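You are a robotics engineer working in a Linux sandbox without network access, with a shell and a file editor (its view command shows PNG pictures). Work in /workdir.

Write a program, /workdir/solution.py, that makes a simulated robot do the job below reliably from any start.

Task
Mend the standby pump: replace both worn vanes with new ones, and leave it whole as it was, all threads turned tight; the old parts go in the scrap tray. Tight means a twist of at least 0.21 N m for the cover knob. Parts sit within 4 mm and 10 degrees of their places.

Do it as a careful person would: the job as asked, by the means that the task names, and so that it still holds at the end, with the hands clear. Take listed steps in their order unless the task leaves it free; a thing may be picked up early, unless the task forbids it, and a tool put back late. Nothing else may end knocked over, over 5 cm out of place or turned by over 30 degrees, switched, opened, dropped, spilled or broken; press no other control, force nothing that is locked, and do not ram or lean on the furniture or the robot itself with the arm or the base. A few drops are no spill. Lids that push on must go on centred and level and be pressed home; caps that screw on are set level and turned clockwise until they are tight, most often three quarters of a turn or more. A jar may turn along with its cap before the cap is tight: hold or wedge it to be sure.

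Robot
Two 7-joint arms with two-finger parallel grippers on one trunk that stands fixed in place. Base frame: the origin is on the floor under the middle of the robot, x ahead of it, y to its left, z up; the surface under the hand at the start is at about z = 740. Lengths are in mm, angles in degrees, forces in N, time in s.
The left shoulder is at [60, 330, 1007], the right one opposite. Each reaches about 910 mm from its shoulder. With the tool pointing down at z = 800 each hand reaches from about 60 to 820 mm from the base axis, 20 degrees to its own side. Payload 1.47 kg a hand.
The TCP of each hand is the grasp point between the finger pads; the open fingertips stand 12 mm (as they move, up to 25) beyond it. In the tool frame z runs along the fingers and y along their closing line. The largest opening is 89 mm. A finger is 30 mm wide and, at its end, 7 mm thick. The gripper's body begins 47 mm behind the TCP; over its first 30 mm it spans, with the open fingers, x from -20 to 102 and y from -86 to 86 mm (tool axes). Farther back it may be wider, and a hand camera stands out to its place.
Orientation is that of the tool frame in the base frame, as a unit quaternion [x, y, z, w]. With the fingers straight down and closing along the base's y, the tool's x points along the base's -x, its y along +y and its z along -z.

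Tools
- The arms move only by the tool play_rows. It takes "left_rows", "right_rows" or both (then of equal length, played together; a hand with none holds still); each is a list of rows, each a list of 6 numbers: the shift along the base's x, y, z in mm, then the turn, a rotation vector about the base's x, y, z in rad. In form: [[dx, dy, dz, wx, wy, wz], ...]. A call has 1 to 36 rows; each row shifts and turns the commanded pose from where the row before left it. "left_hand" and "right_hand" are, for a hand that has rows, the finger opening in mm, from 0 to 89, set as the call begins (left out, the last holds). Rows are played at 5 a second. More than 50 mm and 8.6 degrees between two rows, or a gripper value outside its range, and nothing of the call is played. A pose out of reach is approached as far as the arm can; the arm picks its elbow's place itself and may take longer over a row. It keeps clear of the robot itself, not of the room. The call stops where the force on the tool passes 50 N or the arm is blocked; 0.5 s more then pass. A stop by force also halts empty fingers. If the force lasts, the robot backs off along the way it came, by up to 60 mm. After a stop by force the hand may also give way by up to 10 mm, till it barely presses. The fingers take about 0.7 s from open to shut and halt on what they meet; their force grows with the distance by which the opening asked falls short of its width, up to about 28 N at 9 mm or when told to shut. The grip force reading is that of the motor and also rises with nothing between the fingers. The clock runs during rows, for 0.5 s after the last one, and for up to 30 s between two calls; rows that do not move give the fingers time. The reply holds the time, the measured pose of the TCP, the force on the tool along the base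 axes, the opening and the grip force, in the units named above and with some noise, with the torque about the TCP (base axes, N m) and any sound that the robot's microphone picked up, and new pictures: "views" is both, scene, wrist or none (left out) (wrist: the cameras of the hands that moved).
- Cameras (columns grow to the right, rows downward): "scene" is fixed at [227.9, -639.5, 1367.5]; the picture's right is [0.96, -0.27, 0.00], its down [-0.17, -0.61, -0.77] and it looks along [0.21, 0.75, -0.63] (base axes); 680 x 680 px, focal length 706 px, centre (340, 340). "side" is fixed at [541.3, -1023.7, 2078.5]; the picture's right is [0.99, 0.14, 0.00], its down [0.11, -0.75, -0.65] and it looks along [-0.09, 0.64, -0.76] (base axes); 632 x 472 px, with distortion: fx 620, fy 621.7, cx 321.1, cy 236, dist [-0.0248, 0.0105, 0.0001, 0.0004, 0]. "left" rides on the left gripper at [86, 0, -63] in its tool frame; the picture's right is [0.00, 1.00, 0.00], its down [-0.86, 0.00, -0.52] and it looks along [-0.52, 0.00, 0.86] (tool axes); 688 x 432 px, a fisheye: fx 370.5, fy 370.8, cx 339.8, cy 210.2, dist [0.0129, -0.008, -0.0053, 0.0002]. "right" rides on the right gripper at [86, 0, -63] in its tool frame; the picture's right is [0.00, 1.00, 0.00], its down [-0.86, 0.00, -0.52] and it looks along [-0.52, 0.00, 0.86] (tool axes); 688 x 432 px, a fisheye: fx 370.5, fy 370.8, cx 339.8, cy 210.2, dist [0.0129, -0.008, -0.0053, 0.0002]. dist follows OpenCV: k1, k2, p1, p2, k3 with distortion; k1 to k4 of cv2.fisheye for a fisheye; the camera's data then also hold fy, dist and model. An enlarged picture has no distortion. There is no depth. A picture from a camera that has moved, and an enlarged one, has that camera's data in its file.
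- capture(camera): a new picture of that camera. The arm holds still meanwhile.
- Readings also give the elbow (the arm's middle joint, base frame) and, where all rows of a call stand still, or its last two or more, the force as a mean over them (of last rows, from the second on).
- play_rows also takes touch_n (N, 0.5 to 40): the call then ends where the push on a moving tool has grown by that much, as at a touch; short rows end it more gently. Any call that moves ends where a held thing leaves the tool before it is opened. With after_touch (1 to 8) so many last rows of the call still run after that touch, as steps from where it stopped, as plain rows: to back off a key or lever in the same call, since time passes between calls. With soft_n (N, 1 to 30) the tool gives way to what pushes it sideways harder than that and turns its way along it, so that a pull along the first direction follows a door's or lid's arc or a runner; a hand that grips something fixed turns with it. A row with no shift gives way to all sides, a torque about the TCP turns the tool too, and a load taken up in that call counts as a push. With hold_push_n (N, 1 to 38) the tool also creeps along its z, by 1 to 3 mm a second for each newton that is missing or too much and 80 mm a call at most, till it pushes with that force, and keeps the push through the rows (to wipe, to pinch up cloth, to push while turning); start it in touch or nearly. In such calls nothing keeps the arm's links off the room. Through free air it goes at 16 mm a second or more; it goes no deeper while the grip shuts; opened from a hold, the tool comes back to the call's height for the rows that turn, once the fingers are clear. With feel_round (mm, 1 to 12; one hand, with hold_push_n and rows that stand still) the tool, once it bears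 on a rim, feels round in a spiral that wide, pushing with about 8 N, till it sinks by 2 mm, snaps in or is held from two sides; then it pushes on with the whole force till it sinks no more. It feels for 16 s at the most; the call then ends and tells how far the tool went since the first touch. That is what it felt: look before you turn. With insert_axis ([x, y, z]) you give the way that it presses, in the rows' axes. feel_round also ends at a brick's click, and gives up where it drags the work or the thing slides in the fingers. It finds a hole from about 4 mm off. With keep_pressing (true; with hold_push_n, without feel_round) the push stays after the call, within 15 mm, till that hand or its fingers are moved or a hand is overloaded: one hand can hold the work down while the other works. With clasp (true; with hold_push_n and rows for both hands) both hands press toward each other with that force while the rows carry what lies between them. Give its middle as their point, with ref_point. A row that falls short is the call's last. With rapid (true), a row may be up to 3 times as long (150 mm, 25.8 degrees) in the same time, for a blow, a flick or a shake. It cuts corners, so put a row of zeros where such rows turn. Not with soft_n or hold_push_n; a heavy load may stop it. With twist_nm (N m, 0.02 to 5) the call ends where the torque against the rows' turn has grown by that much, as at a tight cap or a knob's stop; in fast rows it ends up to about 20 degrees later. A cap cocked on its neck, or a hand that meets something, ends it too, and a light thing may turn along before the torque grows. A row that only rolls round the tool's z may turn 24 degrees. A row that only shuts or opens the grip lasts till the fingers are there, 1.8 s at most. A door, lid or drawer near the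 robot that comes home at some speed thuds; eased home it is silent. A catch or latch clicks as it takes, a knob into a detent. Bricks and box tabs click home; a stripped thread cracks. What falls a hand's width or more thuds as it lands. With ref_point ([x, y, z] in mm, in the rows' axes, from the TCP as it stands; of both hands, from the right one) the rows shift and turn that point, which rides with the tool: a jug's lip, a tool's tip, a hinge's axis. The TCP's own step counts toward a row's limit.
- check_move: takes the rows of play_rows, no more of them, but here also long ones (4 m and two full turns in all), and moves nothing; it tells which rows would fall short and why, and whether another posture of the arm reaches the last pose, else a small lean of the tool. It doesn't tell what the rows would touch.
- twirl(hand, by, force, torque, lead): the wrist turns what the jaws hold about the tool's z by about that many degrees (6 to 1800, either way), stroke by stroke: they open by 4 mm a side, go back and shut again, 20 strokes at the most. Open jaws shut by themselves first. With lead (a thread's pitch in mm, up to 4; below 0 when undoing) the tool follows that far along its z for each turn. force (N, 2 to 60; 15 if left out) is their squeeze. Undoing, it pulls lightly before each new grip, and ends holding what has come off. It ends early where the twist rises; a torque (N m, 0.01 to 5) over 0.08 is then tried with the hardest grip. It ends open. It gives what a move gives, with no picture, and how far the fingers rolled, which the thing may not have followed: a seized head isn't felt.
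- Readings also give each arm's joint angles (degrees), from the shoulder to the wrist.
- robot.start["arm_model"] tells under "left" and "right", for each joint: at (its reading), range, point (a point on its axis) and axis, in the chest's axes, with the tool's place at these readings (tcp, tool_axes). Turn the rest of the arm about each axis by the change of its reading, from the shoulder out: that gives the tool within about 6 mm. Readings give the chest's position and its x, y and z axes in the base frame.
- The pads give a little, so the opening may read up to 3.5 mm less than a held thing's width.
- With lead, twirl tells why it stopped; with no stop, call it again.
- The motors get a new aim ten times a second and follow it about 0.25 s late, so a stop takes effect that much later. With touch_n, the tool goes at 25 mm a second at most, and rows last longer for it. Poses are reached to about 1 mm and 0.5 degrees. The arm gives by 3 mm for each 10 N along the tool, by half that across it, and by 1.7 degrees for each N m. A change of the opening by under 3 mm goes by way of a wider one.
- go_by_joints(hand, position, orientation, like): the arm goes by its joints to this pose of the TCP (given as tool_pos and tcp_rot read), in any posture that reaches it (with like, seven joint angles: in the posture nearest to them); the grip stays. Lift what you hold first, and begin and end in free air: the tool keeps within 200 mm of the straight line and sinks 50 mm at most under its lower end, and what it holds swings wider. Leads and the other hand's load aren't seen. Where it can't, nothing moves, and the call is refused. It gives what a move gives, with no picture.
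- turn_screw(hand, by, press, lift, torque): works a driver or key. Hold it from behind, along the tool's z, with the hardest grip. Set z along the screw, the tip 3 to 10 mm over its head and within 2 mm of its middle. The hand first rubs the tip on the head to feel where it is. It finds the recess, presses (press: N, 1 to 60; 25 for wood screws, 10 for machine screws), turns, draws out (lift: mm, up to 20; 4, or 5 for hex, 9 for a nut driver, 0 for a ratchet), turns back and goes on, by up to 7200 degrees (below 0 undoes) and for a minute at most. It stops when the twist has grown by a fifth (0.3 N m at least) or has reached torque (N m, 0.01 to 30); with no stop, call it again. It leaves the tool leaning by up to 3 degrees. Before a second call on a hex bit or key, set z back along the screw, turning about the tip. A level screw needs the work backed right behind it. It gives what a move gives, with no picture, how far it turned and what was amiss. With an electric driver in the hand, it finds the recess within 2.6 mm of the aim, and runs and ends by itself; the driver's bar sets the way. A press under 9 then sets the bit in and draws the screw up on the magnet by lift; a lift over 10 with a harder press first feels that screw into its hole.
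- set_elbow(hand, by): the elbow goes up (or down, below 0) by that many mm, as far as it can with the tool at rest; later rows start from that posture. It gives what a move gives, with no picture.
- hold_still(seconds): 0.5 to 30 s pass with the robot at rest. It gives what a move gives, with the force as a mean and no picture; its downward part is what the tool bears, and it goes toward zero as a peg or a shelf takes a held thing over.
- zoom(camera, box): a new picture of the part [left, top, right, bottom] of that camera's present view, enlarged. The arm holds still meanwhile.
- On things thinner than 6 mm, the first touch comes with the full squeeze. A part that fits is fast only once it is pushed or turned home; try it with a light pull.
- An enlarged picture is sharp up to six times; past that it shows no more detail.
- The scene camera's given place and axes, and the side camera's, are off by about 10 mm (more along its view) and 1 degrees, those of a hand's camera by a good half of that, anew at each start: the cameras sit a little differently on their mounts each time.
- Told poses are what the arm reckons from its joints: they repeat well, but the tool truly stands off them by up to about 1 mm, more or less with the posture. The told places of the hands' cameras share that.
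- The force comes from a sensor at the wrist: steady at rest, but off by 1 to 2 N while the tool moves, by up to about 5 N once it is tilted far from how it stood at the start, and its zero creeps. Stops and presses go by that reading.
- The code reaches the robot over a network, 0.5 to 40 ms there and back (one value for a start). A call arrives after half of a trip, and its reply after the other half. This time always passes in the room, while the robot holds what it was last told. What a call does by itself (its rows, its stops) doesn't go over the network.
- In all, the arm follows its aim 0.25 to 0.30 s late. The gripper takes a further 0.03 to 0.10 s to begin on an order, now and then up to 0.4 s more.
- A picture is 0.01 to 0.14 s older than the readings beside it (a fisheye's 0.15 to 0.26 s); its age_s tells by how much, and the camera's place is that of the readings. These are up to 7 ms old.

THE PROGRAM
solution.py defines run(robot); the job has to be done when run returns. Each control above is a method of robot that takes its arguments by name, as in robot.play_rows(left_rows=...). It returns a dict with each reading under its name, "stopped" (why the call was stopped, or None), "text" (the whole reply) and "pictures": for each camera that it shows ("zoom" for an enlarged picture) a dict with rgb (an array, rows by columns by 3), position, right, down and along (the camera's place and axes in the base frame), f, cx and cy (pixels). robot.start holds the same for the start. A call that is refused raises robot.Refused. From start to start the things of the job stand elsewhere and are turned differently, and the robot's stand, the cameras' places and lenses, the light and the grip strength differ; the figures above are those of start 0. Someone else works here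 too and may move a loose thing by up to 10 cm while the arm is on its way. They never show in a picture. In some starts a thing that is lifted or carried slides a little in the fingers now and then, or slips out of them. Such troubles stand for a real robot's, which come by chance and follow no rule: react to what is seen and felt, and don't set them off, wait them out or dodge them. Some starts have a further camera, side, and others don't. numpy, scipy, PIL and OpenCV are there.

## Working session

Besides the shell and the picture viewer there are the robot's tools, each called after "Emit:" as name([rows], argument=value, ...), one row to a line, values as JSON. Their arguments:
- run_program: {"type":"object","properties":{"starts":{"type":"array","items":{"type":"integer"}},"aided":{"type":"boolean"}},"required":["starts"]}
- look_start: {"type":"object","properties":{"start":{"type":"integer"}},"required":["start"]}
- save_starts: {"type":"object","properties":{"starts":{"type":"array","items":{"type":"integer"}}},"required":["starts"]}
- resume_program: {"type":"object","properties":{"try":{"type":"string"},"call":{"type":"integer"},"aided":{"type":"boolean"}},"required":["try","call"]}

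Start 0 reads:
time: 0.0
left_tool_pos: [426.2, 180.9, 1059.4]
left_tcp_rot: [-0.001, 1.0, 0.0, 0.0]
left_ft_force: [0.0, 0.0, 0.0]
left_torque: [0.0, 0.0, 0.0]
left_opening: 88.8
left_grip_force: 0.0
left_joint angles: [39.1, -16.9, -14.5, 118.4, -4.3, 77.9, -153.9]
left_elbow: [40.0, 363.1, 1302.2]
right_tool_pos: [361.9, -149.3, 1099.3]
right_tcp_rot: [-0.001, 1.0, 0.0, 0.0]
right_ft_force: [0.0, 0.0, 0.0]
right_torque: [0.0, 0.0, 0.0]
right_opening: 88.8
right_grip_force: 0.0
right_joint angles: [57.6, -26.1, -20.2, 118.5, -8.8, 86.3, -140.2]
right_elbow: [30.0, -411.1, 1292.0]
chest position: [0.1, -0.0, 1006.9]
chest axes: [[1.0, 0.0004, 0.0], [-0.0004, 1.0, 0.0], [0.0, 0.0, 1.0]]
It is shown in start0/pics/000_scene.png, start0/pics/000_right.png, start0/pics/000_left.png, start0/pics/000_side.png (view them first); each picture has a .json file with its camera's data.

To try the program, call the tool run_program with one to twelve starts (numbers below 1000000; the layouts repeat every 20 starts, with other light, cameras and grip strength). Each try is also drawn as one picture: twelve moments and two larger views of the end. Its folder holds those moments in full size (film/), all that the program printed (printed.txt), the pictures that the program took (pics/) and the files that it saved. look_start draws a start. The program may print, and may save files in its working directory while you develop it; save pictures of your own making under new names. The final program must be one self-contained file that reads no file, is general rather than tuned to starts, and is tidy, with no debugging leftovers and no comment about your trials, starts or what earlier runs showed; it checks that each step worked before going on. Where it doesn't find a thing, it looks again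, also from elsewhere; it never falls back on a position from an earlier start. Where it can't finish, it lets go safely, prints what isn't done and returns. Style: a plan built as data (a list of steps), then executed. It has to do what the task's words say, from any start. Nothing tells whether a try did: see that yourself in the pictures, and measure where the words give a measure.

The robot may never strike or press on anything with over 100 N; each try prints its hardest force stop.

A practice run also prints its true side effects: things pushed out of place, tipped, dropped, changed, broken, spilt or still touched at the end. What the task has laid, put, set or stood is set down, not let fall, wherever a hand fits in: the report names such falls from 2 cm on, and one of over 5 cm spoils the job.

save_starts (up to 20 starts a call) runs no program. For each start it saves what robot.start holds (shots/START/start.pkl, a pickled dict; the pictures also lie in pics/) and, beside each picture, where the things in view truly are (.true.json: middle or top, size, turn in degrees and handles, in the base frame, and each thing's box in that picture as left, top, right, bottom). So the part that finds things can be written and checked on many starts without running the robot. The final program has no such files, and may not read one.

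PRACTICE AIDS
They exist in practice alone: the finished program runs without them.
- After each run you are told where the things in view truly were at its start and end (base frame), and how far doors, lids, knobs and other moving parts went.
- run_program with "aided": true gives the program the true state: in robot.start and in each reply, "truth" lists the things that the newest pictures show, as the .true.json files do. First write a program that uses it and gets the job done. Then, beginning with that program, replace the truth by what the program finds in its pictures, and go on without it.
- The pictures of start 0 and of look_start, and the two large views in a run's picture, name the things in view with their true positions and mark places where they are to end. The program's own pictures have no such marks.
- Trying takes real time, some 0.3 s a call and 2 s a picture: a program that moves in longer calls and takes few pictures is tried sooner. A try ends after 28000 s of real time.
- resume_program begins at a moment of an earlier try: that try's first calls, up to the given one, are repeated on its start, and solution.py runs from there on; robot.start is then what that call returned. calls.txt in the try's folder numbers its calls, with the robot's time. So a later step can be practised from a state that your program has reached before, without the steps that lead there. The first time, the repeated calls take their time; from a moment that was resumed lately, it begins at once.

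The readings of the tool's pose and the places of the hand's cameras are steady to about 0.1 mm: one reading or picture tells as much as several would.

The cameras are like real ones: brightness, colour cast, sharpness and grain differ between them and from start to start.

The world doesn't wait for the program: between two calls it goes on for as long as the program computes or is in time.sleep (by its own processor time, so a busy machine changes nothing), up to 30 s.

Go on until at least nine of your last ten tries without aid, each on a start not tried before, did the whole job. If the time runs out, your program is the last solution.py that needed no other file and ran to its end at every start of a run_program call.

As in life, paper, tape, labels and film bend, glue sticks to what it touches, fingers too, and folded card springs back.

```bash
cd /workdir; ls -laR . | head -50; for f in start0/pics/*.json; do echo $f; cat $f; echo; done; nproc; free -g; python3 -c "import cv2, numpy, scipy; print(cv2.__version__, numpy.__version__, scipy.__version__)"; pip list 2>/dev/null
```

```text
.:
total 16
drwxr-xr-x  4 agent agent 4096 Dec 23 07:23 .
drwxr-xr-x 22 root  root  4096 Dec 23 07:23 ..
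drwxr-xr-x  2 agent agent 4096 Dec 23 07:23 pics
drwxr-xr-x  3 agent agent 4096 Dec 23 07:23 start0

./pics:
total 8
drwxr-xr-x 2 agent agent 4096 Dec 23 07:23 .
drwxr-xr-x 4 agent agent 4096 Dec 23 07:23 ..

./start0:
total 12
drwxr-xr-x 3 agent agent 4096 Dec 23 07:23 .
drwxr-xr-x 4 agent agent 4096 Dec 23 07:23 ..
drwxr-xr-x 2 agent agent 4096 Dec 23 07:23 pics

./start0/pics:
total 1640
drwxr-xr-x 2 agent agent   4096 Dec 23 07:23 .
drwxr-xr-x 3 agent agent   4096 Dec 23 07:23 ..
-rw-r--r-- 1 agent agent    268 Jan  1  1970 000_left.json
-rw-r--r-- 1 agent agent 408841 Jan  1  1970 000_left.png
-rw-r--r-- 1 agent agent    270 Jan  1  1970 000_right.json
-rw-r--r-- 1 agent agent 358772 Jan  1  1970 000_right.png
-rw-r--r-- 1 agent agent    196 Jan  1  1970 000_scene.json
-rw-r--r-- 1 agent agent 533061 Jan  1  1970 000_scene.png
-rw-r--r-- 1 agent agent    274 Jan  1  1970 000_side.json
-rw-r--r-- 1 agent agent 344115 Jan  1  1970 000_side.png
start0/pics/000_left.json
{"position": [340.4, 180.7, 1121.1], "right": [-0.0029, 1.0, 0.0008], "down": [0.8561, 0.002, 0.5167], "along": [0.5167, 0.0022, -0.8561], "f": 370.5, "cx": 339.8, "cy": 210.2, "fy": 370.8, "dist": [0.0129, -0.008, -0.0053, 0.0002], "model": "fisheye", "age_s": 0.193}
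start0/pics/000_right.json
{"position": [275.9, -149.8, 1161.7], "right": [-0.0028, 1.0, 0.0004], "down": [0.8564, 0.0021, 0.5162], "along": [0.5162, 0.0018, -0.8564], "f": 370.5, "cx": 339.8, "cy": 210.2, "fy": 370.8, "dist": [0.0129, -0.008, -0.0053, 0.0002], "model": "fisheye", "age_s": 0.172}
start0/pics/000_scene.json
{"position": [227.9, -639.5, 1367.5], "right": [0.9627, -0.2704, 0.0], "down": [-0.171, -0.6088, -0.7746], "along": [0.2095, 0.7458, -0.6324], "f": 705.6, "cx": 340.0, "cy": 340.0, "age_s": 0.057}
start0/pics/000_side.json
{"position": [541.3, -1023.7, 2078.5], "right": [0.9896, 0.1439, 0.0], "down": [0.1097, -0.7545, -0.647], "along": [-0.0931, 0.6403, -0.7625], "f": 620.0, "cx": 321.1, "cy": 236.0, "fy": 621.7, "dist": [-0.0248, 0.0105, 0.0001, 0.0004, 0], "model": "radial", "age_s": 0.054}
2
               total        used        free      shared  buff/cache   available
Mem:               3           0           3           0           0           3
Swap:              0           0           0
4.12.0 2.3.5 1.16.1
```

View /workdir/start0/pics/000_scene.png

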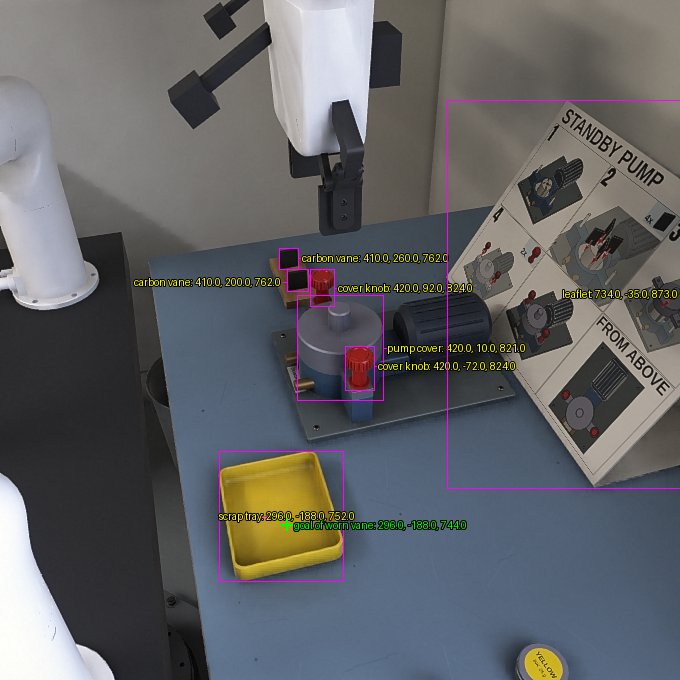

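View /workdir/start0/pics/000_right.png

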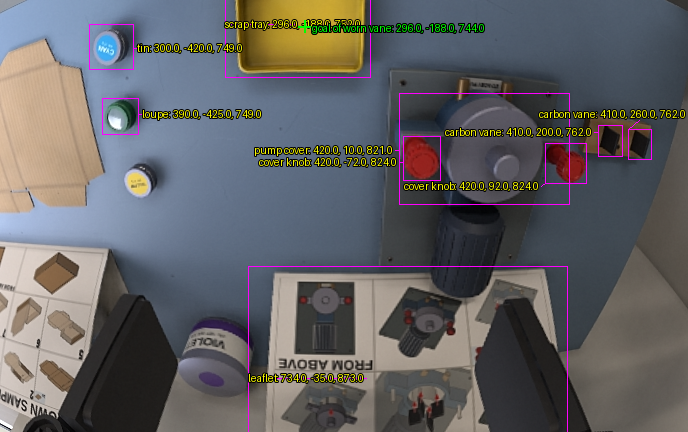

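View /workdir/start0/pics/000_left.png

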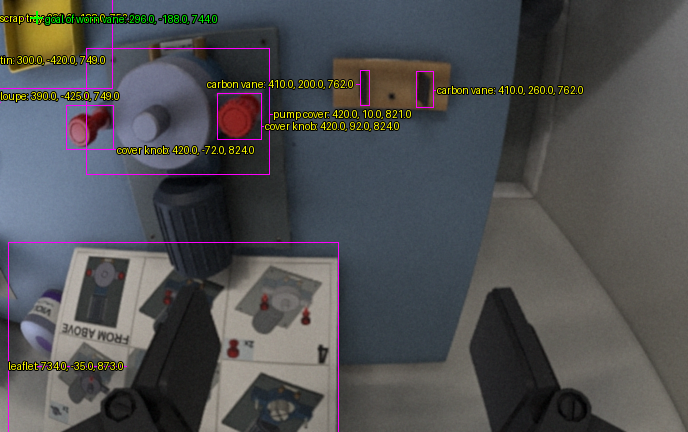

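View /workdir/start0/pics/000_side.png

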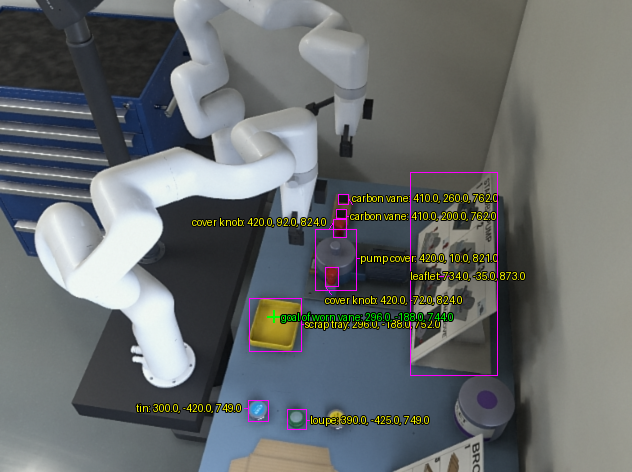

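Emit:
save_starts(starts=[0,1,2,3,4,5,6,7,8,9,10,11,12,13,14,15,16,17,18,19])

```text
shots/0: start.pkl, pics/000_scene.true.json, pics/000_right.true.json, pics/000_left.true.json, pics/000_side.true.json
shots/1: start.pkl, pics/000_scene.true.json, pics/000_right.true.json, pics/000_left.true.json, pics/000_side.true.json
shots/2: start.pkl, pics/000_scene.true.json, pics/000_right.true.json, pics/000_left.true.json, pics/000_side.true.json
shots/3: start.pkl, pics/000_scene.true.json, pics/000_right.true.json, pics/000_left.true.json, pics/000_side.true.json
shots/4: start.pkl, pics/000_scene.true.json, pics/000_right.true.json, pics/000_left.true.json, pics/000_side.true.json
shots/5: start.pkl, pics/000_scene.true.json, pics/000_right.true.json, pics/000_left.true.json, pics/000_side.true.json
shots/6: start.pkl, pics/000_scene.true.json, pics/000_right.true.json, pics/000_left.true.json, pics/000_side.true.json
shots/7: start.pkl, pics/000_scene.true.json, pics/000_right.true.json, pics/000_left.true.json, pics/000_side.true.json
shots/8: start.pkl, pics/000_scene.true.json, pics/000_right.true.json, pics/000_left.true.json, pics/000_side.true.json
shots/9: start.pkl, pics/000_scene.true.json, pics/000_right.true.json, pics/000_left.true.json, pics/000_side.true.json
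shots/10: start.pkl, pics/000_scene.true.json, pics/000_right.true.json, pics/000_left.true.json, pics/000_side.true.json
shots/11: start.pkl, pics/000_scene.true.json, pics/000_right.true.json, pics/000_left.true.json, pics/000_side.true.json
shots/12: start.pkl, pics/000_scene.true.json, pics/000_right.true.json, pics/000_left.true.json, pics/000_side.true.json
shots/13: start.pkl, pics/000_scene.true.json, pics/000_right.true.json, pics/000_left.true.json, pics/000_side.true.json
shots/14: start.pkl, pics/000_scene.true.json, pics/000_right.true.json, pics/000_left.true.json, pics/000_side.true.json
shots/15: start.pkl, pics/000_scene.true.json, pics/000_right.true.json, pics/000_left.true.json, pics/000_side.true.json
shots/16: start.pkl, pics/000_scene.true.json, pics/000_right.true.json, pics/000_left.true.json, pics/000_side.true.json
shots/17: start.pkl, pics/000_scene.true.json, pics/000_right.true.json, pics/000_left.true.json, pics/000_side.true.json
shots/18: start.pkl, pics/000_scene.true.json, pics/000_right.true.json, pics/000_left.true.json, pics/000_side.true.json
shots/19: start.pkl, pics/000_scene.true.json, pics/000_right.true.json, pics/000_left.true.json, pics/000_side.true.json
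```

```bash
cd /workdir; ls -R shots | head -40; for f in shots/0/pics/*.true.json shots/0/*.true.json; do echo $f; cat $f; echo; done
```

```text
shots:
0
1
10
11
12
13
14
15
16
17
18
19
2
3
4
5
6
7
8
9

shots/0:
pics
start.pkl

shots/0/pics:
000_left.json
000_left.png
000_left.true.json
000_right.json
000_right.png
000_right.true.json
000_scene.json
000_scene.png
000_scene.true.json
000_side.json
000_side.png
000_side.true.json

shots/0/pics/000_left.true.json
{"time_s": 0.0, "things": [{"name": "pump cover", "centre": [420.0, 10.0, 821.0], "size": [192.0, 106.0, 62.0], "yaw": -90.0, "tilt": 0, "foot_top_z": [790.0, 852.0], "box": [86, 48, 269, 174]}, {"name": "carbon vane", "centre": [410.0, 260.0, 762.0], "size": [29.0, 5.0, 44.0], "yaw": 0.0, "tilt": 0, "foot_top_z": [740.0, 784.0], "box": [416, 71, 433, 107]}, {"name": "carbon vane", "centre": [410.0, 200.0, 762.0], "size": [29.0, 5.0, 44.0], "yaw": 0.0, "tilt": 0, "foot_top_z": [740.0, 784.0], "box": [360, 70, 369, 105]}, {"name": "cover knob", "centre": [420.0, 92.0, 824.0], "size": [32.0, 31.0, 44.0], "yaw": -90.0, "tilt": 0, "foot_top_z": [802.0, 846.0], "handles": [[420.0, 92.0, 840.0]], "box": [217, 93, 261, 139]}, {"name": "cover knob", "centre": [420.0, -72.0, 824.0], "size": [32.0, 31.0, 44.0], "yaw": -90.0, "tilt": 0, "foot_top_z": [802.0, 846.0], "handles": [[420.0, -72.0, 840.0]], "box": [66, 105, 113, 149]}, {"name": "scrap tray", "top": [296.0, -188.0, 744.0], "size": [120.0, 100.0], "yaw": -91.0}, {"name": "scrap tray", "centre": [296.0, -188.0, 752.0], "size": [130.0, 110.0, 25.0], "yaw": -91.0, "tilt": 0, "foot_top_z": [740.0, 765.0], "box": [-22, -50, 112, 88]}, {"name": "leaflet", "centre": [734.0, -35.0, 873.0], "size": [420.0, 193.0, 265.0], "yaw": -90.0, "tilt": 0, "foot_top_z": [740.0, 1005.0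], "box": [8, 242, 338, 492]}, {"name": "loupe", "centre": [390.0, -425.0, 749.0], "size": [40.0, 40.0, 19.0], "yaw": -90.0, "tilt": 0, "foot_top_z": [740.0, 759.0], "box": [-47, 98, -23, 132]}, {"name": "tin", "centre": [300.0, -420.0, 749.0], "size": [43.0, 43.0, 19.0], "yaw": -115.0, "tilt": 0, "foot_top_z": [740.0, 759.0], "box": [-59, 39, -27, 85]}]}
shots/0/pics/000_right.true.json
{"time_s": 0.0, "things": [{"name": "pump cover", "centre": [420.0, 10.0, 821.0], "size": [192.0, 106.0, 62.0], "yaw": -90.0, "tilt": 0, "foot_top_z": [790.0, 852.0], "box": [399, 93, 569, 204]}, {"name": "carbon vane", "centre": [410.0, 260.0, 762.0], "size": [29.0, 5.0, 44.0], "yaw": 0.0, "tilt": 0, "foot_top_z": [740.0, 784.0], "box": [628, 129, 651, 159]}, {"name": "carbon vane", "centre": [410.0, 200.0, 762.0], "size": [29.0, 5.0, 44.0], "yaw": 0.0, "tilt": 0, "foot_top_z": [740.0, 784.0], "box": [598, 125, 622, 156]}, {"name": "cover knob", "centre": [420.0, 92.0, 824.0], "size": [32.0, 31.0, 44.0], "yaw": -90.0, "tilt": 0, "foot_top_z": [802.0, 846.0], "handles": [[420.0, 92.0, 840.0]], "box": [545, 143, 586, 183]}, {"name": "cover knob", "centre": [420.0, -72.0, 824.0], "size": [32.0, 31.0, 44.0], "yaw": -90.0, "tilt": 0, "foot_top_z": [802.0, 846.0], "handles": [[420.0, -72.0, 840.0]], "box": [403, 136, 440, 180]}, {"name": "scrap tray", "top": [296.0, -188.0, 744.0], "size": [120.0, 100.0], "yaw": -91.0}, {"name": "scrap tray", "centre": [296.0, -188.0, 752.0], "size": [130.0, 110.0, 25.0], "yaw": -91.0, "tilt": 0, "foot_top_z": [740.0, 765.0], "box": [225, -34, 370, 77]}, {"name": "leaflet", "centre": [734.0, -35.0, 873.0], "size": [420.0, 193.0, 265.0], "yaw": -90.0, "tilt": 0, "foot_top_z": [740.0, 1005.0], "box": [248, 266, 567, 487]}, {"name": "loupe", "centre": [390.0, -425.0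, 749.0], "size": [40.0, 40.0, 19.0], "yaw": -90.0, "tilt": 0, "foot_top_z": [740.0, 759.0], "box": [102, 98, 138, 134]}, {"name": "tin", "centre": [300.0, -420.0, 749.0], "size": [43.0, 43.0, 19.0], "yaw": -115.0, "tilt": 0, "foot_top_z": [740.0, 759.0], "box": [89, 24, 133, 69]}]}
shots/0/pics/000_scene.true.json
{"time_s": 0.0, "things": [{"name": "pump cover", "centre": [420.0, 10.0, 821.0], "size": [192.0, 106.0, 62.0], "yaw": -90.0, "tilt": 0, "foot_top_z": [790.0, 852.0], "box": [297, 295, 383, 400]}, {"name": "carbon vane", "centre": [410.0, 260.0, 762.0], "size": [29.0, 5.0, 44.0], "yaw": 0.0, "tilt": 0, "foot_top_z": [740.0, 784.0], "box": [279, 248, 298, 269]}, {"name": "carbon vane", "centre": [410.0, 200.0, 762.0], "size": [29.0, 5.0, 44.0], "yaw": 0.0, "tilt": 0, "foot_top_z": [740.0, 784.0], "box": [287, 269, 308, 291]}, {"name": "cover knob", "centre": [420.0, 92.0, 824.0], "size": [32.0, 31.0, 44.0], "yaw": -90.0, "tilt": 0, "foot_top_z": [802.0, 846.0], "handles": [[420.0, 92.0, 840.0]], "box": [310, 269, 334, 306]}, {"name": "cover knob", "centre": [420.0, -72.0, 824.0], "size": [32.0, 31.0, 44.0], "yaw": -90.0, "tilt": 0, "foot_top_z": [802.0, 846.0], "handles": [[420.0, -72.0, 840.0]], "box": [345, 346, 374, 390]}, {"name": "scrap tray", "top": [296.0, -188.0, 744.0], "size": [120.0, 100.0], "yaw": -91.0}, {"name": "scrap tray", "centre": [296.0, -188.0, 752.0], "size": [130.0, 110.0, 25.0], "yaw": -91.0, "tilt": 0, "foot_top_z": [740.0, 765.0], "box": [219, 451, 343, 581]}, {"name": "leaflet", "centre": [734.0, -35.0, 873.0], "size": [420.0, 193.0, 265.0], "yaw": -90.0, "tilt": 0, "foot_top_z": [740.0, 1005.0], "box": [447, 100, 680, 488]}, {"name": "loupe", "centre": [390.0, -425.0, 749.0], "size": [40.0, 40.0, 19.0], "yaw": -90.0, "tilt": 0, "foot_top_z":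 [740.0, 759.0]}, {"name": "tin", "centre": [300.0, -420.0, 749.0], "size": [43.0, 43.0, 19.0], "yaw": -115.0, "tilt": 0, "foot_top_z": [740.0, 759.0]}]}
shots/0/pics/000_side.true.json
{"time_s": 0.0, "things": [{"name": "pump cover", "centre": [420.0, 10.0, 821.0], "size": [192.0, 106.0, 62.0], "yaw": -90.0, "tilt": 0, "foot_top_z": [790.0, 852.0], "box": [315, 229, 356, 290]}, {"name": "carbon vane", "centre": [410.0, 260.0, 762.0], "size": [29.0, 5.0, 44.0], "yaw": 0.0, "tilt": 0, "foot_top_z": [740.0, 784.0], "box": [338, 194, 348, 204]}, {"name": "carbon vane", "centre": [410.0, 200.0, 762.0], "size": [29.0, 5.0, 44.0], "yaw": 0.0, "tilt": 0, "foot_top_z": [740.0, 784.0], "box": [336, 209, 346, 218]}, {"name": "cover knob", "centre": [420.0, 92.0, 824.0], "size": [32.0, 31.0, 44.0], "yaw": -90.0, "tilt": 0, "foot_top_z": [802.0, 846.0], "handles": [[420.0, 92.0, 840.0]], "box": [333, 219, 346, 237]}, {"name": "cover knob", "centre": [420.0, -72.0, 824.0], "size": [32.0, 31.0, 44.0], "yaw": -90.0, "tilt": 0, "foot_top_z": [802.0, 846.0], "handles": [[420.0, -72.0, 840.0]], "box": [325, 267, 338, 286]}, {"name": "scrap tray", "top": [296.0, -188.0, 744.0], "size": [120.0, 100.0], "yaw": -91.0}, {"name": "scrap tray", "centre": [296.0, -188.0, 752.0], "size": [130.0, 110.0, 25.0], "yaw": -91.0, "tilt": 0, "foot_top_z": [740.0, 765.0], "box": [249, 298, 301, 351]}, {"name": "leaflet", "centre": [734.0, -35.0, 873.0], "size": [420.0, 193.0, 265.0], "yaw": -90.0, "tilt": 0, "foot_top_z": [740.0, 1005.0], "box": [410, 172, 497, 375]}, {"name": "loupe", "centre": [390.0, -425.0, 749.0], "size": [40.0, 40.0, 19.0], "yaw": -90.0, "tilt": 0, "foot_top_z": [740.0, 759.0], "box": [287, 409, 306, 429]}, {"name": "tin", "centre": [300.0, -420.0, 749.0], "size": [43.0, 43.0, 19.0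], "yaw": -115.0, "tilt": 0, "foot_top_z": [740.0, 759.0], "box": [248, 400, 268, 421]}]}
shots/0/*.true.json
cat: 'shots/0/*.true.json': No such file or directory
```

```bash
cd /workdir; cat > summ.py <<'E'
import json,glob,pickle,numpy as np
for s in range(20):
    d=pickle.load(open(f'shots/{s}/start.pkl','rb'))
    seen={}
    for f in glob.glob(f'shots/{s}/pics/*.true.json'):
        for t in json.load(open(f))['things']:
            if 'centre' in t: seen[(t['name'],tuple(t['centre']))]=t
    print('---',s,list(d['pictures']),'L',d['left_tool_pos'],d['left_tcp_rot'],'R',d['right_tool_pos'],d['right_tcp_rot'],'chest',d.get('chest position'))
    for k,t in sorted(seen.items()):
        print('    ',t['name'],t['centre'],t['size'],t['yaw'])
print(d.keys()); print(d['text']); print(d['arm_model'])
E
python3 summ.py
```

```text
--- 0 ['scene', 'right', 'left', 'side'] L [426.2, 180.9, 1059.4] [-0.001, 1.0, 0.0, 0.0] R [361.9, -149.3, 1099.3] [-0.001, 1.0, 0.0, 0.0] chest [0.1, -0.0, 1006.9]
     carbon vane [410.0, 200.0, 762.0] [29.0, 5.0, 44.0] 0.0
     carbon vane [410.0, 260.0, 762.0] [29.0, 5.0, 44.0] 0.0
     cover knob [420.0, -72.0, 824.0] [32.0, 31.0, 44.0] -90.0
     cover knob [420.0, 92.0, 824.0] [32.0, 31.0, 44.0] -90.0
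     leaflet [734.0, -35.0, 873.0] [420.0, 193.0, 265.0] -90.0
     loupe [390.0, -425.0, 749.0] [40.0, 40.0, 19.0] -90.0
     pump cover [420.0, 10.0, 821.0] [192.0, 106.0, 62.0] -90.0
     scrap tray [296.0, -188.0, 752.0] [130.0, 110.0, 25.0] -91.0
     tin [300.0, -420.0, 749.0] [43.0, 43.0, 19.0] -115.0
--- 1 ['scene', 'right', 'left', 'side'] L [362.4, 148.7, 1088.0] [-0.001, 1.0, 0.001, 0.0] R [435.5, -158.5, 1064.1] [0.0, 1.0, 0.001, 0.002] chest [0.2, -0.1, 1007.0]
     carbon vane [410.0, 200.0, 762.0] [29.0, 5.0, 44.0] 0.0
     carbon vane [410.0, 260.0, 762.0] [29.0, 5.0, 44.0] 0.0
     cover knob [420.0, -72.0, 824.0] [32.0, 31.0, 44.0] -90.0
     cover knob [420.0, 92.0, 824.0] [32.0, 31.0, 44.0] -90.0
     loupe [390.0, -425.0, 749.0] [40.0, 40.0, 19.0] -90.0
     pump cover [420.0, 10.0, 821.0] [192.0, 106.0, 62.0] -90.0
     scrap tray [388.0, -236.0, 752.0] [130.0, 110.0, 25.0] -85.0
     tin [300.0, -420.0, 749.0] [43.0, 43.0, 19.0] -115.0
     tin [480.0, -415.0, 749.0] [43.0, 43.0, 19.0] -81.0
--- 2 ['scene', 'right', 'left', 'side'] L [430.6, 244.8, 1086.1] [-0.002, 1.0, 0.0, 0.0] R [376.1, -108.8, 1069.8] [0.0, 1.0, 0.0, 0.0] chest [-0.0, 0.1, 1007.1]
     carbon vane [410.0, 200.0, 762.0] [29.0, 5.0, 44.0] 0.0
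     carbon vane [410.0, 260.0, 762.0] [29.0, 5.0, 44.0] 0.0
     cover knob [420.0, -72.0, 824.0] [32.0, 31.0, 44.0] -90.0
     cover knob [420.0, 92.0, 824.0] [32.0, 31.0, 44.0] -90.0
     pump cover [420.0, 10.0, 821.0] [192.0, 106.0, 62.0] -90.0
     scrap tray [469.0, -253.0, 752.0] [130.0, 110.0, 25.0] -88.0
--- 3 ['scene', 'right', 'left', 'side'] L [359.9, 153.7, 1110.0] [0.0, 1.0, -0.001, 0.001] R [367.0, -136.6, 1135.2] [-0.001, 1.0, 0.0, 0.0] chest [0.1, -0.1, 1007.1]
     carbon vane [410.0, 200.0, 762.0] [29.0, 5.0, 44.0] 0.0
     carbon vane [410.0, 260.0, 762.0] [29.0, 5.0, 44.0] 0.0
     cover knob [420.0, -72.0, 824.0] [32.0, 31.0, 44.0] -90.0
     cover knob [420.0, 92.0, 824.0] [32.0, 31.0, 44.0] -90.0
     pump cover [420.0, 10.0, 821.0] [192.0, 106.0, 62.0] -90.0
     scrap tray [522.0, -213.0, 752.0] [130.0, 110.0, 25.0] -72.0
--- 4 ['scene', 'right', 'left', 'side'] L [336.2, 200.9, 1114.4] [0.0, 1.0, 0.0, 0.0] R [373.8, -116.3, 1129.5] [0.0, 1.0, 0.0, 0.0] chest [-0.1, 0.1, 1007.1]
     carbon vane [410.0, 200.0, 762.0] [29.0, 5.0, 44.0] 0.0
     carbon vane [410.0, 260.0, 762.0] [29.0, 5.0, 44.0] 0.0
     cover knob [420.0, -72.0, 824.0] [32.0, 31.0, 44.0] -90.0
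     cover knob [420.0, 92.0, 824.0] [32.0, 31.0, 44.0] -90.0
     pump cover [420.0, 10.0, 821.0] [192.0, 106.0, 62.0] -90.0
     scrap tray [454.0, -204.0, 752.0] [130.0, 110.0, 25.0] -90.0
--- 5 ['scene', 'right', 'left', 'side'] L [410.2, 215.0, 1053.9] [0.0, 1.0, 0.0, 0.0] R [422.8, -189.7, 1033.3] [0.0, 1.0, 0.0, 0.0] chest [0.0, 0.0, 1006.8]
     carbon vane [410.0, 200.0, 762.0] [29.0, 5.0, 44.0] 0.0
     carbon vane [410.0, 260.0, 762.0] [29.0, 5.0, 44.0] 0.0
     cover knob [420.0, -72.0, 824.0] [32.0, 31.0, 44.0] -90.0
     cover knob [420.0, 92.0, 824.0] [32.0, 31.0, 44.0] -90.0
     leaflet [758.0, -38.0, 873.0] [420.0, 193.0, 265.0] -90.0
     loupe [390.0, -425.0, 749.0] [40.0, 40.0, 19.0] -90.0
     pump cover [420.0, 10.0, 821.0] [192.0, 106.0, 62.0] -90.0
     scrap tray [478.0, -217.0, 752.0] [130.0, 110.0, 25.0] -121.0
     tin [300.0, -420.0, 749.0] [43.0, 43.0, 19.0] -115.0
     tin [480.0, -415.0, 749.0] [43.0, 43.0, 19.0] -81.0
--- 6 ['scene', 'right', 'left', 'side'] L [461.2, 358.5, 1124.5] [0.0, 1.0, 0.0, 0.0] R [458.0, -67.5, 1029.0] [0.0, 1.0, 0.0, 0.0] chest [-0.0, 0.2, 1006.9]
     carbon vane [460.0, 300.0, 762.0] [29.0, 5.0, 44.0] 0.0
     carbon vane [460.0, 360.0, 762.0] [29.0, 5.0, 44.0] 0.0
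     cover knob [470.0, 28.0, 824.0] [32.0, 31.0, 44.0] -90.0
     cover knob [470.0, 192.0, 824.0] [32.0, 31.0, 44.0] -90.0
     leaflet [795.0, 151.0, 873.0] [420.0, 193.0, 265.0] -83.0
     loupe [440.0, -325.0, 749.0] [40.0, 40.0, 19.0] -90.0
     pump cover [470.0, 110.0, 821.0] [192.0, 106.0, 62.0] -90.0
     scrap tray [379.0, -132.0, 752.0] [130.0, 110.0, 25.0] -106.0
     tin [350.0, -320.0, 749.0] [43.0, 43.0, 19.0] -115.0
     tin [530.0, -315.0, 749.0] [43.0, 43.0, 19.0] -81.0
--- 7 ['scene', 'right', 'left', 'side'] L [367.9, 134.2, 1094.8] [0.0, 1.0, 0.0, 0.0] R [424.0, -185.7, 1041.9] [0.0, 1.0, 0.0, 0.001] chest [0.1, 0.0, 1007.1]
     carbon vane [410.0, 150.0, 762.0] [29.0, 5.0, 44.0] 0.0
     carbon vane [410.0, 210.0, 762.0] [29.0, 5.0, 44.0] 0.0
     cover knob [420.0, -122.0, 824.0] [32.0, 31.0, 44.0] -90.0
     cover knob [420.0, 42.0, 824.0] [32.0, 31.0, 44.0] -90.0
     leaflet [760.0, -28.0, 873.0] [420.0, 193.0, 265.0] -88.0
     loupe [390.0, -475.0, 749.0] [40.0, 40.0, 19.0] -90.0
     pump cover [420.0, -40.0, 821.0] [192.0, 106.0, 62.0] -90.0
     scrap tray [527.0, -305.0, 752.0] [130.0, 110.0, 25.0] -118.0
     tin [300.0, -470.0, 749.0] [43.0, 43.0, 19.0] -115.0
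     tin [480.0, -465.0, 749.0] [43.0, 43.0, 19.0] -81.0
--- 8 ['scene', 'right', 'left', 'side'] L [352.2, 173.5, 1132.2] [-0.002, 1.0, -0.001, 0.0] R [381.6, -89.2, 1117.3] [0.0, 1.0, 0.0, 0.0] chest [-0.1, -0.1, 1007.0]
     carbon vane [410.0, 200.0, 762.0] [29.0, 5.0, 44.0] 0.0
     carbon vane [410.0, 260.0, 762.0] [29.0, 5.0, 44.0] 0.0
     cover knob [420.0, -72.0, 824.0] [32.0, 31.0, 44.0] -90.0
     cover knob [420.0, 92.0, 824.0] [32.0, 31.0, 44.0] -90.0
     pump cover [420.0, 10.0, 821.0] [192.0, 106.0, 62.0] -90.0
     scrap tray [432.0, -197.0, 752.0] [130.0, 110.0, 25.0] -107.0
--- 9 ['scene', 'right', 'left', 'side'] L [394.5, 242.0, 1091.5] [-0.001, 1.0, 0.0, -0.001] R [422.5, -188.8, 1085.6] [0.0, 1.0, 0.0, 0.0] chest [-0.0, 0.0, 1007.0]
     carbon vane [410.0, 200.0, 762.0] [29.0, 5.0, 44.0] 0.0
     carbon vane [410.0, 260.0, 762.0] [29.0, 5.0, 44.0] 0.0
     cover knob [420.0, -72.0, 824.0] [32.0, 31.0, 44.0] -90.0
     cover knob [420.0, 92.0, 824.0] [32.0, 31.0, 44.0] -90.0
     loupe [390.0, -425.0, 749.0] [40.0, 40.0, 19.0] -90.0
     pump cover [420.0, 10.0, 821.0] [192.0, 106.0, 62.0] -90.0
     scrap tray [519.0, -258.0, 752.0] [130.0, 110.0, 25.0] -127.0
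     tin [300.0, -420.0, 749.0] [43.0, 43.0, 19.0] -115.0
     tin [480.0, -415.0, 749.0] [43.0, 43.0, 19.0] -81.0
--- 10 ['scene', 'right', 'left', 'side'] L [454.6, 240.5, 1052.0] [0.0, 1.0, 0.0, 0.002] R [421.3, -190.9, 1063.1] [-0.001, 1.0, 0.0, 0.001] chest [-0.1, 0.2, 1006.8]
     carbon vane [410.0, 200.0, 762.0] [29.0, 5.0, 44.0] 0.0
     carbon vane [410.0, 260.0, 762.0] [29.0, 5.0, 44.0] 0.0
     cover knob [420.0, -72.0, 824.0] [32.0, 31.0, 44.0] -90.0
     cover knob [420.0, 92.0, 824.0] [32.0, 31.0, 44.0] -90.0
     leaflet [755.0, 44.0, 873.0] [420.0, 193.0, 265.0] -86.0
     loupe [390.0, -425.0, 749.0] [40.0, 40.0, 19.0] -90.0
     pump cover [420.0, 10.0, 821.0] [192.0, 106.0, 62.0] -90.0
     scrap tray [460.0, -261.0, 752.0] [130.0, 110.0, 25.0] -111.0
     tin [300.0, -420.0, 749.0] [43.0, 43.0, 19.0] -115.0
     tin [480.0, -415.0, 749.0] [43.0, 43.0, 19.0] -81.0
--- 11 ['scene', 'right', 'left', 'side'] L [412.7, 395.4, 1035.2] [0.0, 1.0, 0.0, -0.001] R [390.9, -25.1, 1052.5] [0.0, 1.0, 0.0, -0.001] chest [-0.2, 0.1, 1007.0]
     carbon vane [410.0, 300.0, 762.0] [29.0, 5.0, 44.0] 0.0
     carbon vane [410.0, 360.0, 762.0] [29.0, 5.0, 44.0] 0.0
     cover knob [420.0, 28.0, 824.0] [32.0, 31.0, 44.0] -90.0
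     cover knob [420.0, 192.0, 824.0] [32.0, 31.0, 44.0] -90.0
     leaflet [758.0, 192.0, 873.0] [420.0, 193.0, 265.0] -88.0
     loupe [390.0, -325.0, 749.0] [40.0, 40.0, 19.0] -90.0
     pump cover [420.0, 110.0, 821.0] [192.0, 106.0, 62.0] -90.0
     scrap tray [436.0, -86.0, 752.0] [130.0, 110.0, 25.0] 6.0
     tin [300.0, -320.0, 749.0] [43.0, 43.0, 19.0] -115.0
     tin [480.0, -315.0, 749.0] [43.0, 43.0, 19.0] -81.0
--- 12 ['scene', 'right', 'left', 'side'] L [330.3, 324.6, 1137.5] [0.0, 1.0, -0.001, -0.001] R [387.4, -57.1, 1067.5] [0.0, 1.0, 0.0, 0.0] chest [-0.1, 0.0, 1007.1]
     carbon vane [460.0, 300.0, 762.0] [29.0, 5.0, 44.0] 0.0
     carbon vane [460.0, 360.0, 762.0] [29.0, 5.0, 44.0] 0.0
     cover knob [470.0, 28.0, 824.0] [32.0, 31.0, 44.0] -90.0
     cover knob [470.0, 192.0, 824.0] [32.0, 31.0, 44.0] -90.0
     loupe [440.0, -325.0, 749.0] [40.0, 40.0, 19.0] -90.0
     pump cover [470.0, 110.0, 821.0] [192.0, 106.0, 62.0] -90.0
     scrap tray [435.0, -71.0, 752.0] [130.0, 110.0, 25.0] 2.0
     tin [350.0, -320.0, 749.0] [43.0, 43.0, 19.0] -115.0
     tin [530.0, -315.0, 749.0] [43.0, 43.0, 19.0] -81.0
--- 13 ['scene', 'right', 'left', 'side'] L [410.8, 214.0, 1074.6] [-0.002, 1.0, -0.001, 0.0] R [358.3, -158.1, 1134.4] [0.0, 1.0, 0.0, 0.0] chest [-0.0, 0.1, 1006.9]
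     carbon vane [410.0, 200.0, 762.0] [29.0, 5.0, 44.0] 0.0
     carbon vane [410.0, 260.0, 762.0] [29.0, 5.0, 44.0] 0.0
     cover knob [420.0, -72.0, 824.0] [32.0, 31.0, 44.0] -90.0
     cover knob [420.0, 92.0, 824.0] [32.0, 31.0, 44.0] -90.0
     leaflet [738.0, 108.0, 873.0] [420.0, 193.0, 265.0] -83.0
     pump cover [420.0, 10.0, 821.0] [192.0, 106.0, 62.0] -90.0
     scrap tray [328.0, -215.0, 752.0] [130.0, 110.0, 25.0] -89.0
--- 14 ['scene', 'right', 'left', 'side'] L [478.9, 130.8, 1055.7] [0.0, 1.0, 0.0, 0.001] R [434.2, -229.8, 1118.3] [-0.001, 1.0, 0.0, 0.0] chest [-0.1, 0.0, 1006.9]
     carbon vane [410.0, 100.0, 762.0] [29.0, 5.0, 44.0] 0.0
     carbon vane [410.0, 160.0, 762.0] [29.0, 5.0, 44.0] 0.0
     cover knob [420.0, -172.0, 824.0] [32.0, 31.0, 44.0] -90.0
     cover knob [420.0, -8.0, 824.0] [32.0, 31.0, 44.0] -90.0
     leaflet [747.0, -95.0, 873.0] [420.0, 193.0, 265.0] -92.0
     pump cover [420.0, -90.0, 821.0] [192.0, 106.0, 62.0] -90.0
     scrap tray [536.0, -324.0, 752.0] [130.0, 110.0, 25.0] -123.0
--- 15 ['scene', 'right', 'left', 'side'] L [423.2, 273.5, 1043.4] [0.0, 1.0, 0.0, 0.0] R [378.6, -99.6, 1085.8] [-0.001, 1.0, 0.0, 0.0] chest [-0.1, -0.0, 1006.8]
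     carbon vane [410.0, 200.0, 762.0] [29.0, 5.0, 44.0] 0.0
     carbon vane [410.0, 260.0, 762.0] [29.0, 5.0, 44.0] 0.0
     cover knob [420.0, -72.0, 824.0] [32.0, 31.0, 44.0] -90.0
     cover knob [420.0, 92.0, 824.0] [32.0, 31.0, 44.0] -90.0
     pump cover [420.0, 10.0, 821.0] [192.0, 106.0, 62.0] -90.0
     scrap tray [333.0, -216.0, 752.0] [130.0, 110.0, 25.0] -71.0
--- 16 ['scene', 'right', 'left', 'side'] L [378.9, 266.0, 1072.6] [0.0, 1.0, 0.001, 0.001] R [457.2, -72.0, 1047.2] [0.0, 1.0, 0.0, 0.0] chest [-0.0, -0.0, 1006.9]
     carbon vane [410.0, 250.0, 762.0] [29.0, 5.0, 44.0] 0.0
     carbon vane [410.0, 310.0, 762.0] [29.0, 5.0, 44.0] 0.0
     cover knob [420.0, -22.0, 824.0] [32.0, 31.0, 44.0] -90.0
     cover knob [420.0, 142.0, 824.0] [32.0, 31.0, 44.0] -90.0
     leaflet [743.0, 42.0, 873.0] [420.0, 193.0, 265.0] -93.0
     loupe [390.0, -375.0, 749.0] [40.0, 40.0, 19.0] -90.0
     pump cover [420.0, 60.0, 821.0] [192.0, 106.0, 62.0] -90.0
     scrap tray [476.0, -207.0, 752.0] [130.0, 110.0, 25.0] -110.0
     tin [300.0, -370.0, 749.0] [43.0, 43.0, 19.0] -115.0
     tin [480.0, -365.0, 749.0] [43.0, 43.0, 19.0] -81.0
--- 17 ['scene', 'right', 'left', 'side'] L [390.3, 248.6, 1090.8] [-0.001, 1.0, 0.0, 0.0] R [423.9, -185.3, 1065.5] [-0.001, 1.0, 0.0, 0.001] chest [-0.0, 0.0, 1007.0]
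     carbon vane [410.0, 200.0, 762.0] [29.0, 5.0, 44.0] 0.0
     carbon vane [410.0, 260.0, 762.0] [29.0, 5.0, 44.0] 0.0
     cover knob [420.0, -72.0, 824.0] [32.0, 31.0, 44.0] -90.0
     cover knob [420.0, 92.0, 824.0] [32.0, 31.0, 44.0] -90.0
     loupe [390.0, -425.0, 749.0] [40.0, 40.0, 19.0] -90.0
     pump cover [420.0, 10.0, 821.0] [192.0, 106.0, 62.0] -90.0
     scrap tray [441.0, -212.0, 752.0] [130.0, 110.0, 25.0] -48.0
     tin [300.0, -420.0, 749.0] [43.0, 43.0, 19.0] -115.0
     tin [480.0, -415.0, 749.0] [43.0, 43.0, 19.0] -81.0
--- 18 ['scene', 'right', 'left', 'side'] L [399.5, 233.7, 1052.4] [0.0, 1.0, 0.0, 0.001] R [379.5, -94.8, 1133.8] [0.0, 1.0, 0.0, 0.0] chest [-0.0, -0.1, 1007.0]
     carbon vane [410.0, 200.0, 762.0] [29.0, 5.0, 44.0] 0.0
     carbon vane [410.0, 260.0, 762.0] [29.0, 5.0, 44.0] 0.0
     cover knob [420.0, -72.0, 824.0] [32.0, 31.0, 44.0] -90.0
     cover knob [420.0, 92.0, 824.0] [32.0, 31.0, 44.0] -90.0
     pump cover [420.0, 10.0, 821.0] [192.0, 106.0, 62.0] -90.0
     scrap tray [474.0, -275.0, 752.0] [130.0, 110.0, 25.0] -84.0
--- 19 ['scene', 'right', 'left', 'side'] L [371.7, 124.2, 1114.3] [-0.001, 1.0, 0.0, 0.0] R [401.2, -231.4, 1102.6] [0.0, 1.0, 0.001, 0.0] chest [0.0, -0.1, 1007.0]
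     carbon vane [410.0, 100.0, 762.0] [29.0, 5.0, 44.0] 0.0
     carbon vane [410.0, 160.0, 762.0] [29.0, 5.0, 44.0] 0.0
     cover knob [420.0, -172.0, 824.0] [32.0, 31.0, 44.0] -90.0
     cover knob [420.0, -8.0, 824.0] [32.0, 31.0, 44.0] -90.0
     pump cover [420.0, -90.0, 821.0] [192.0, 106.0, 62.0] -90.0
     scrap tray [414.0, -367.0, 752.0] [130.0, 110.0, 25.0] -64.0
dict_keys(['stopped', 'text', 'time', 'left_tool_pos', 'left_tcp_rot', 'left_ft_force', 'left_torque', 'left_opening', 'left_grip_force', 'left_joint angles', 'left_elbow', 'right_tool_pos', 'right_tcp_rot', 'right_ft_force', 'right_torque', 'right_opening', 'right_grip_force', 'right_joint angles', 'right_elbow', 'chest position', 'chest axes', 'pictures', 'arm_model'])
time: 0.0
left_tool_pos: [371.7, 124.2, 1114.3]
left_tcp_rot: [-0.001, 1.0, 0.0, 0.0]
left_ft_force: [0.0, 0.0, 0.0]
left_torque: [0.0, 0.0, 0.0]
left_opening: 88.9
left_grip_force: 0.1
left_joint angles: [52.8, -20.3, -15.3, 112.2, -5.3, 87.5, -141.3]
left_elbow: [38.0, 382.0, 1299.1]
right_tool_pos: [401.2, -231.4, 1102.6]
right_tcp_rot: [0.0, 1.0, 0.001, 0.0]
right_ft_force: [0.0, 0.0, 0.0]
right_torque: [0.0, 0.0, 0.0]
right_opening: 88.9
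right_grip_force: 0.0
right_joint angles: [77.9, -36.6, -42.6, 116.2, -23.8, 92.1, -139.5]
right_elbow: [65.0, -478.1, 1265.0]
chest position: [0.0, -0.1, 1007.0]
chest axes: [[1.0, 0.0004, 0.0], [-0.0004, 1.0, 0.0], [0.0, 0.0, 1.0]]
{'left': {'at': [52.83, -20.35, -15.31, 112.25, -5.29, 87.49, -141.25], 'range': [[-175.0, 175.0], [-116.0, 118.0], [-175.0, 175.0], [-3.0, 181.0], [-175.0, 175.0], [-95.0, 178.0], [-175.0, 175.0]], 'point': [[60.0, 330.0, 0.0], [60.0, 330.0, 0.0], [-1.6, 411.2, 274.7], [38.2, 381.7, 292.3], [312.4, 171.3, 354.2], [312.4, 171.3, 354.2], [371.7, 123.9, 257.1]], 'axis': [[0.0, 0.0, -1.0], [0.7969, 0.6041, 0.0], [0.2101, -0.2771, -0.9376], [0.6191, 0.7799, -0.0918], [-0.7799, 0.6243, 0.0445], [0.6249, 0.7807, 0.0003], [0.0004, -0.0007, 1.0]], 'slides': [False, False, False, False, False, False, False], 'tcp': [371.7, 124.0, 107.3], 'tool_axes': [[-1.0, -0.0012, 0.0004], [-0.0012, 1.0, 0.0007], [-0.0004, 0.0007, -1.0]]}, 'right': {'at': [77.89, -36.58, -42.6, 116.23, -23.77, 92.15, -139.47], 'range': [[-175.0, 175.0], [-116.0, 118.0], [-175.0, 175.0], [-3.0, 181.0], [-175.0, 175.0], [-95.0, 178.0], [-175.0, 175.0]], 'point': [[60.0, -330.0, 0.0], [60.0, -330.0, 0.0], [23.4, -500.7, 235.3], [64.6, -477.8, 258.3], [343.2, -281.3, 342.4], [343.2, -281.3, 342.4], [401.1, -231.8, 245.4]], 'axis': [[0.0, 0.0, 1.0], [-0.9778, 0.2097, 0.0], [-0.125, -0.5827, 0.803], [-0.6057, 0.6858, 0.4034], [0.7601, 0.6487, 0.0385], [-0.6492, 0.7607, 0.0006], [0.0004, 0.0012, -1.0]], 'slides': [False, False, False, False, False, False, False], 'tcp': [401.1, -231.6, 95.7], 'tool_axes': [[-1.0, 0.0009, -0.0004], [0.0009, 1.0, 0.0012], [0.0004, 0.0012, -1.0]]}}
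```

```bash
cd /workdir; mkdir -p v; python3 -c "
from PIL import Image
for cam,(w,h),n in (('scene',(400,400),5),('left',(400,251),5),('right',(400,251),5)):
    M=Image.new('RGB',(w*n,h*4))
    for s in range(20):
        M.paste(Image.open(f'shots/{s}/pics/000_{cam}.png').resize((w,h),Image.LANCZOS),((s%n)*w,(s//n)*h))
    M.save(f'v/m_{cam}.png')
"
```

```text
(no output)
```

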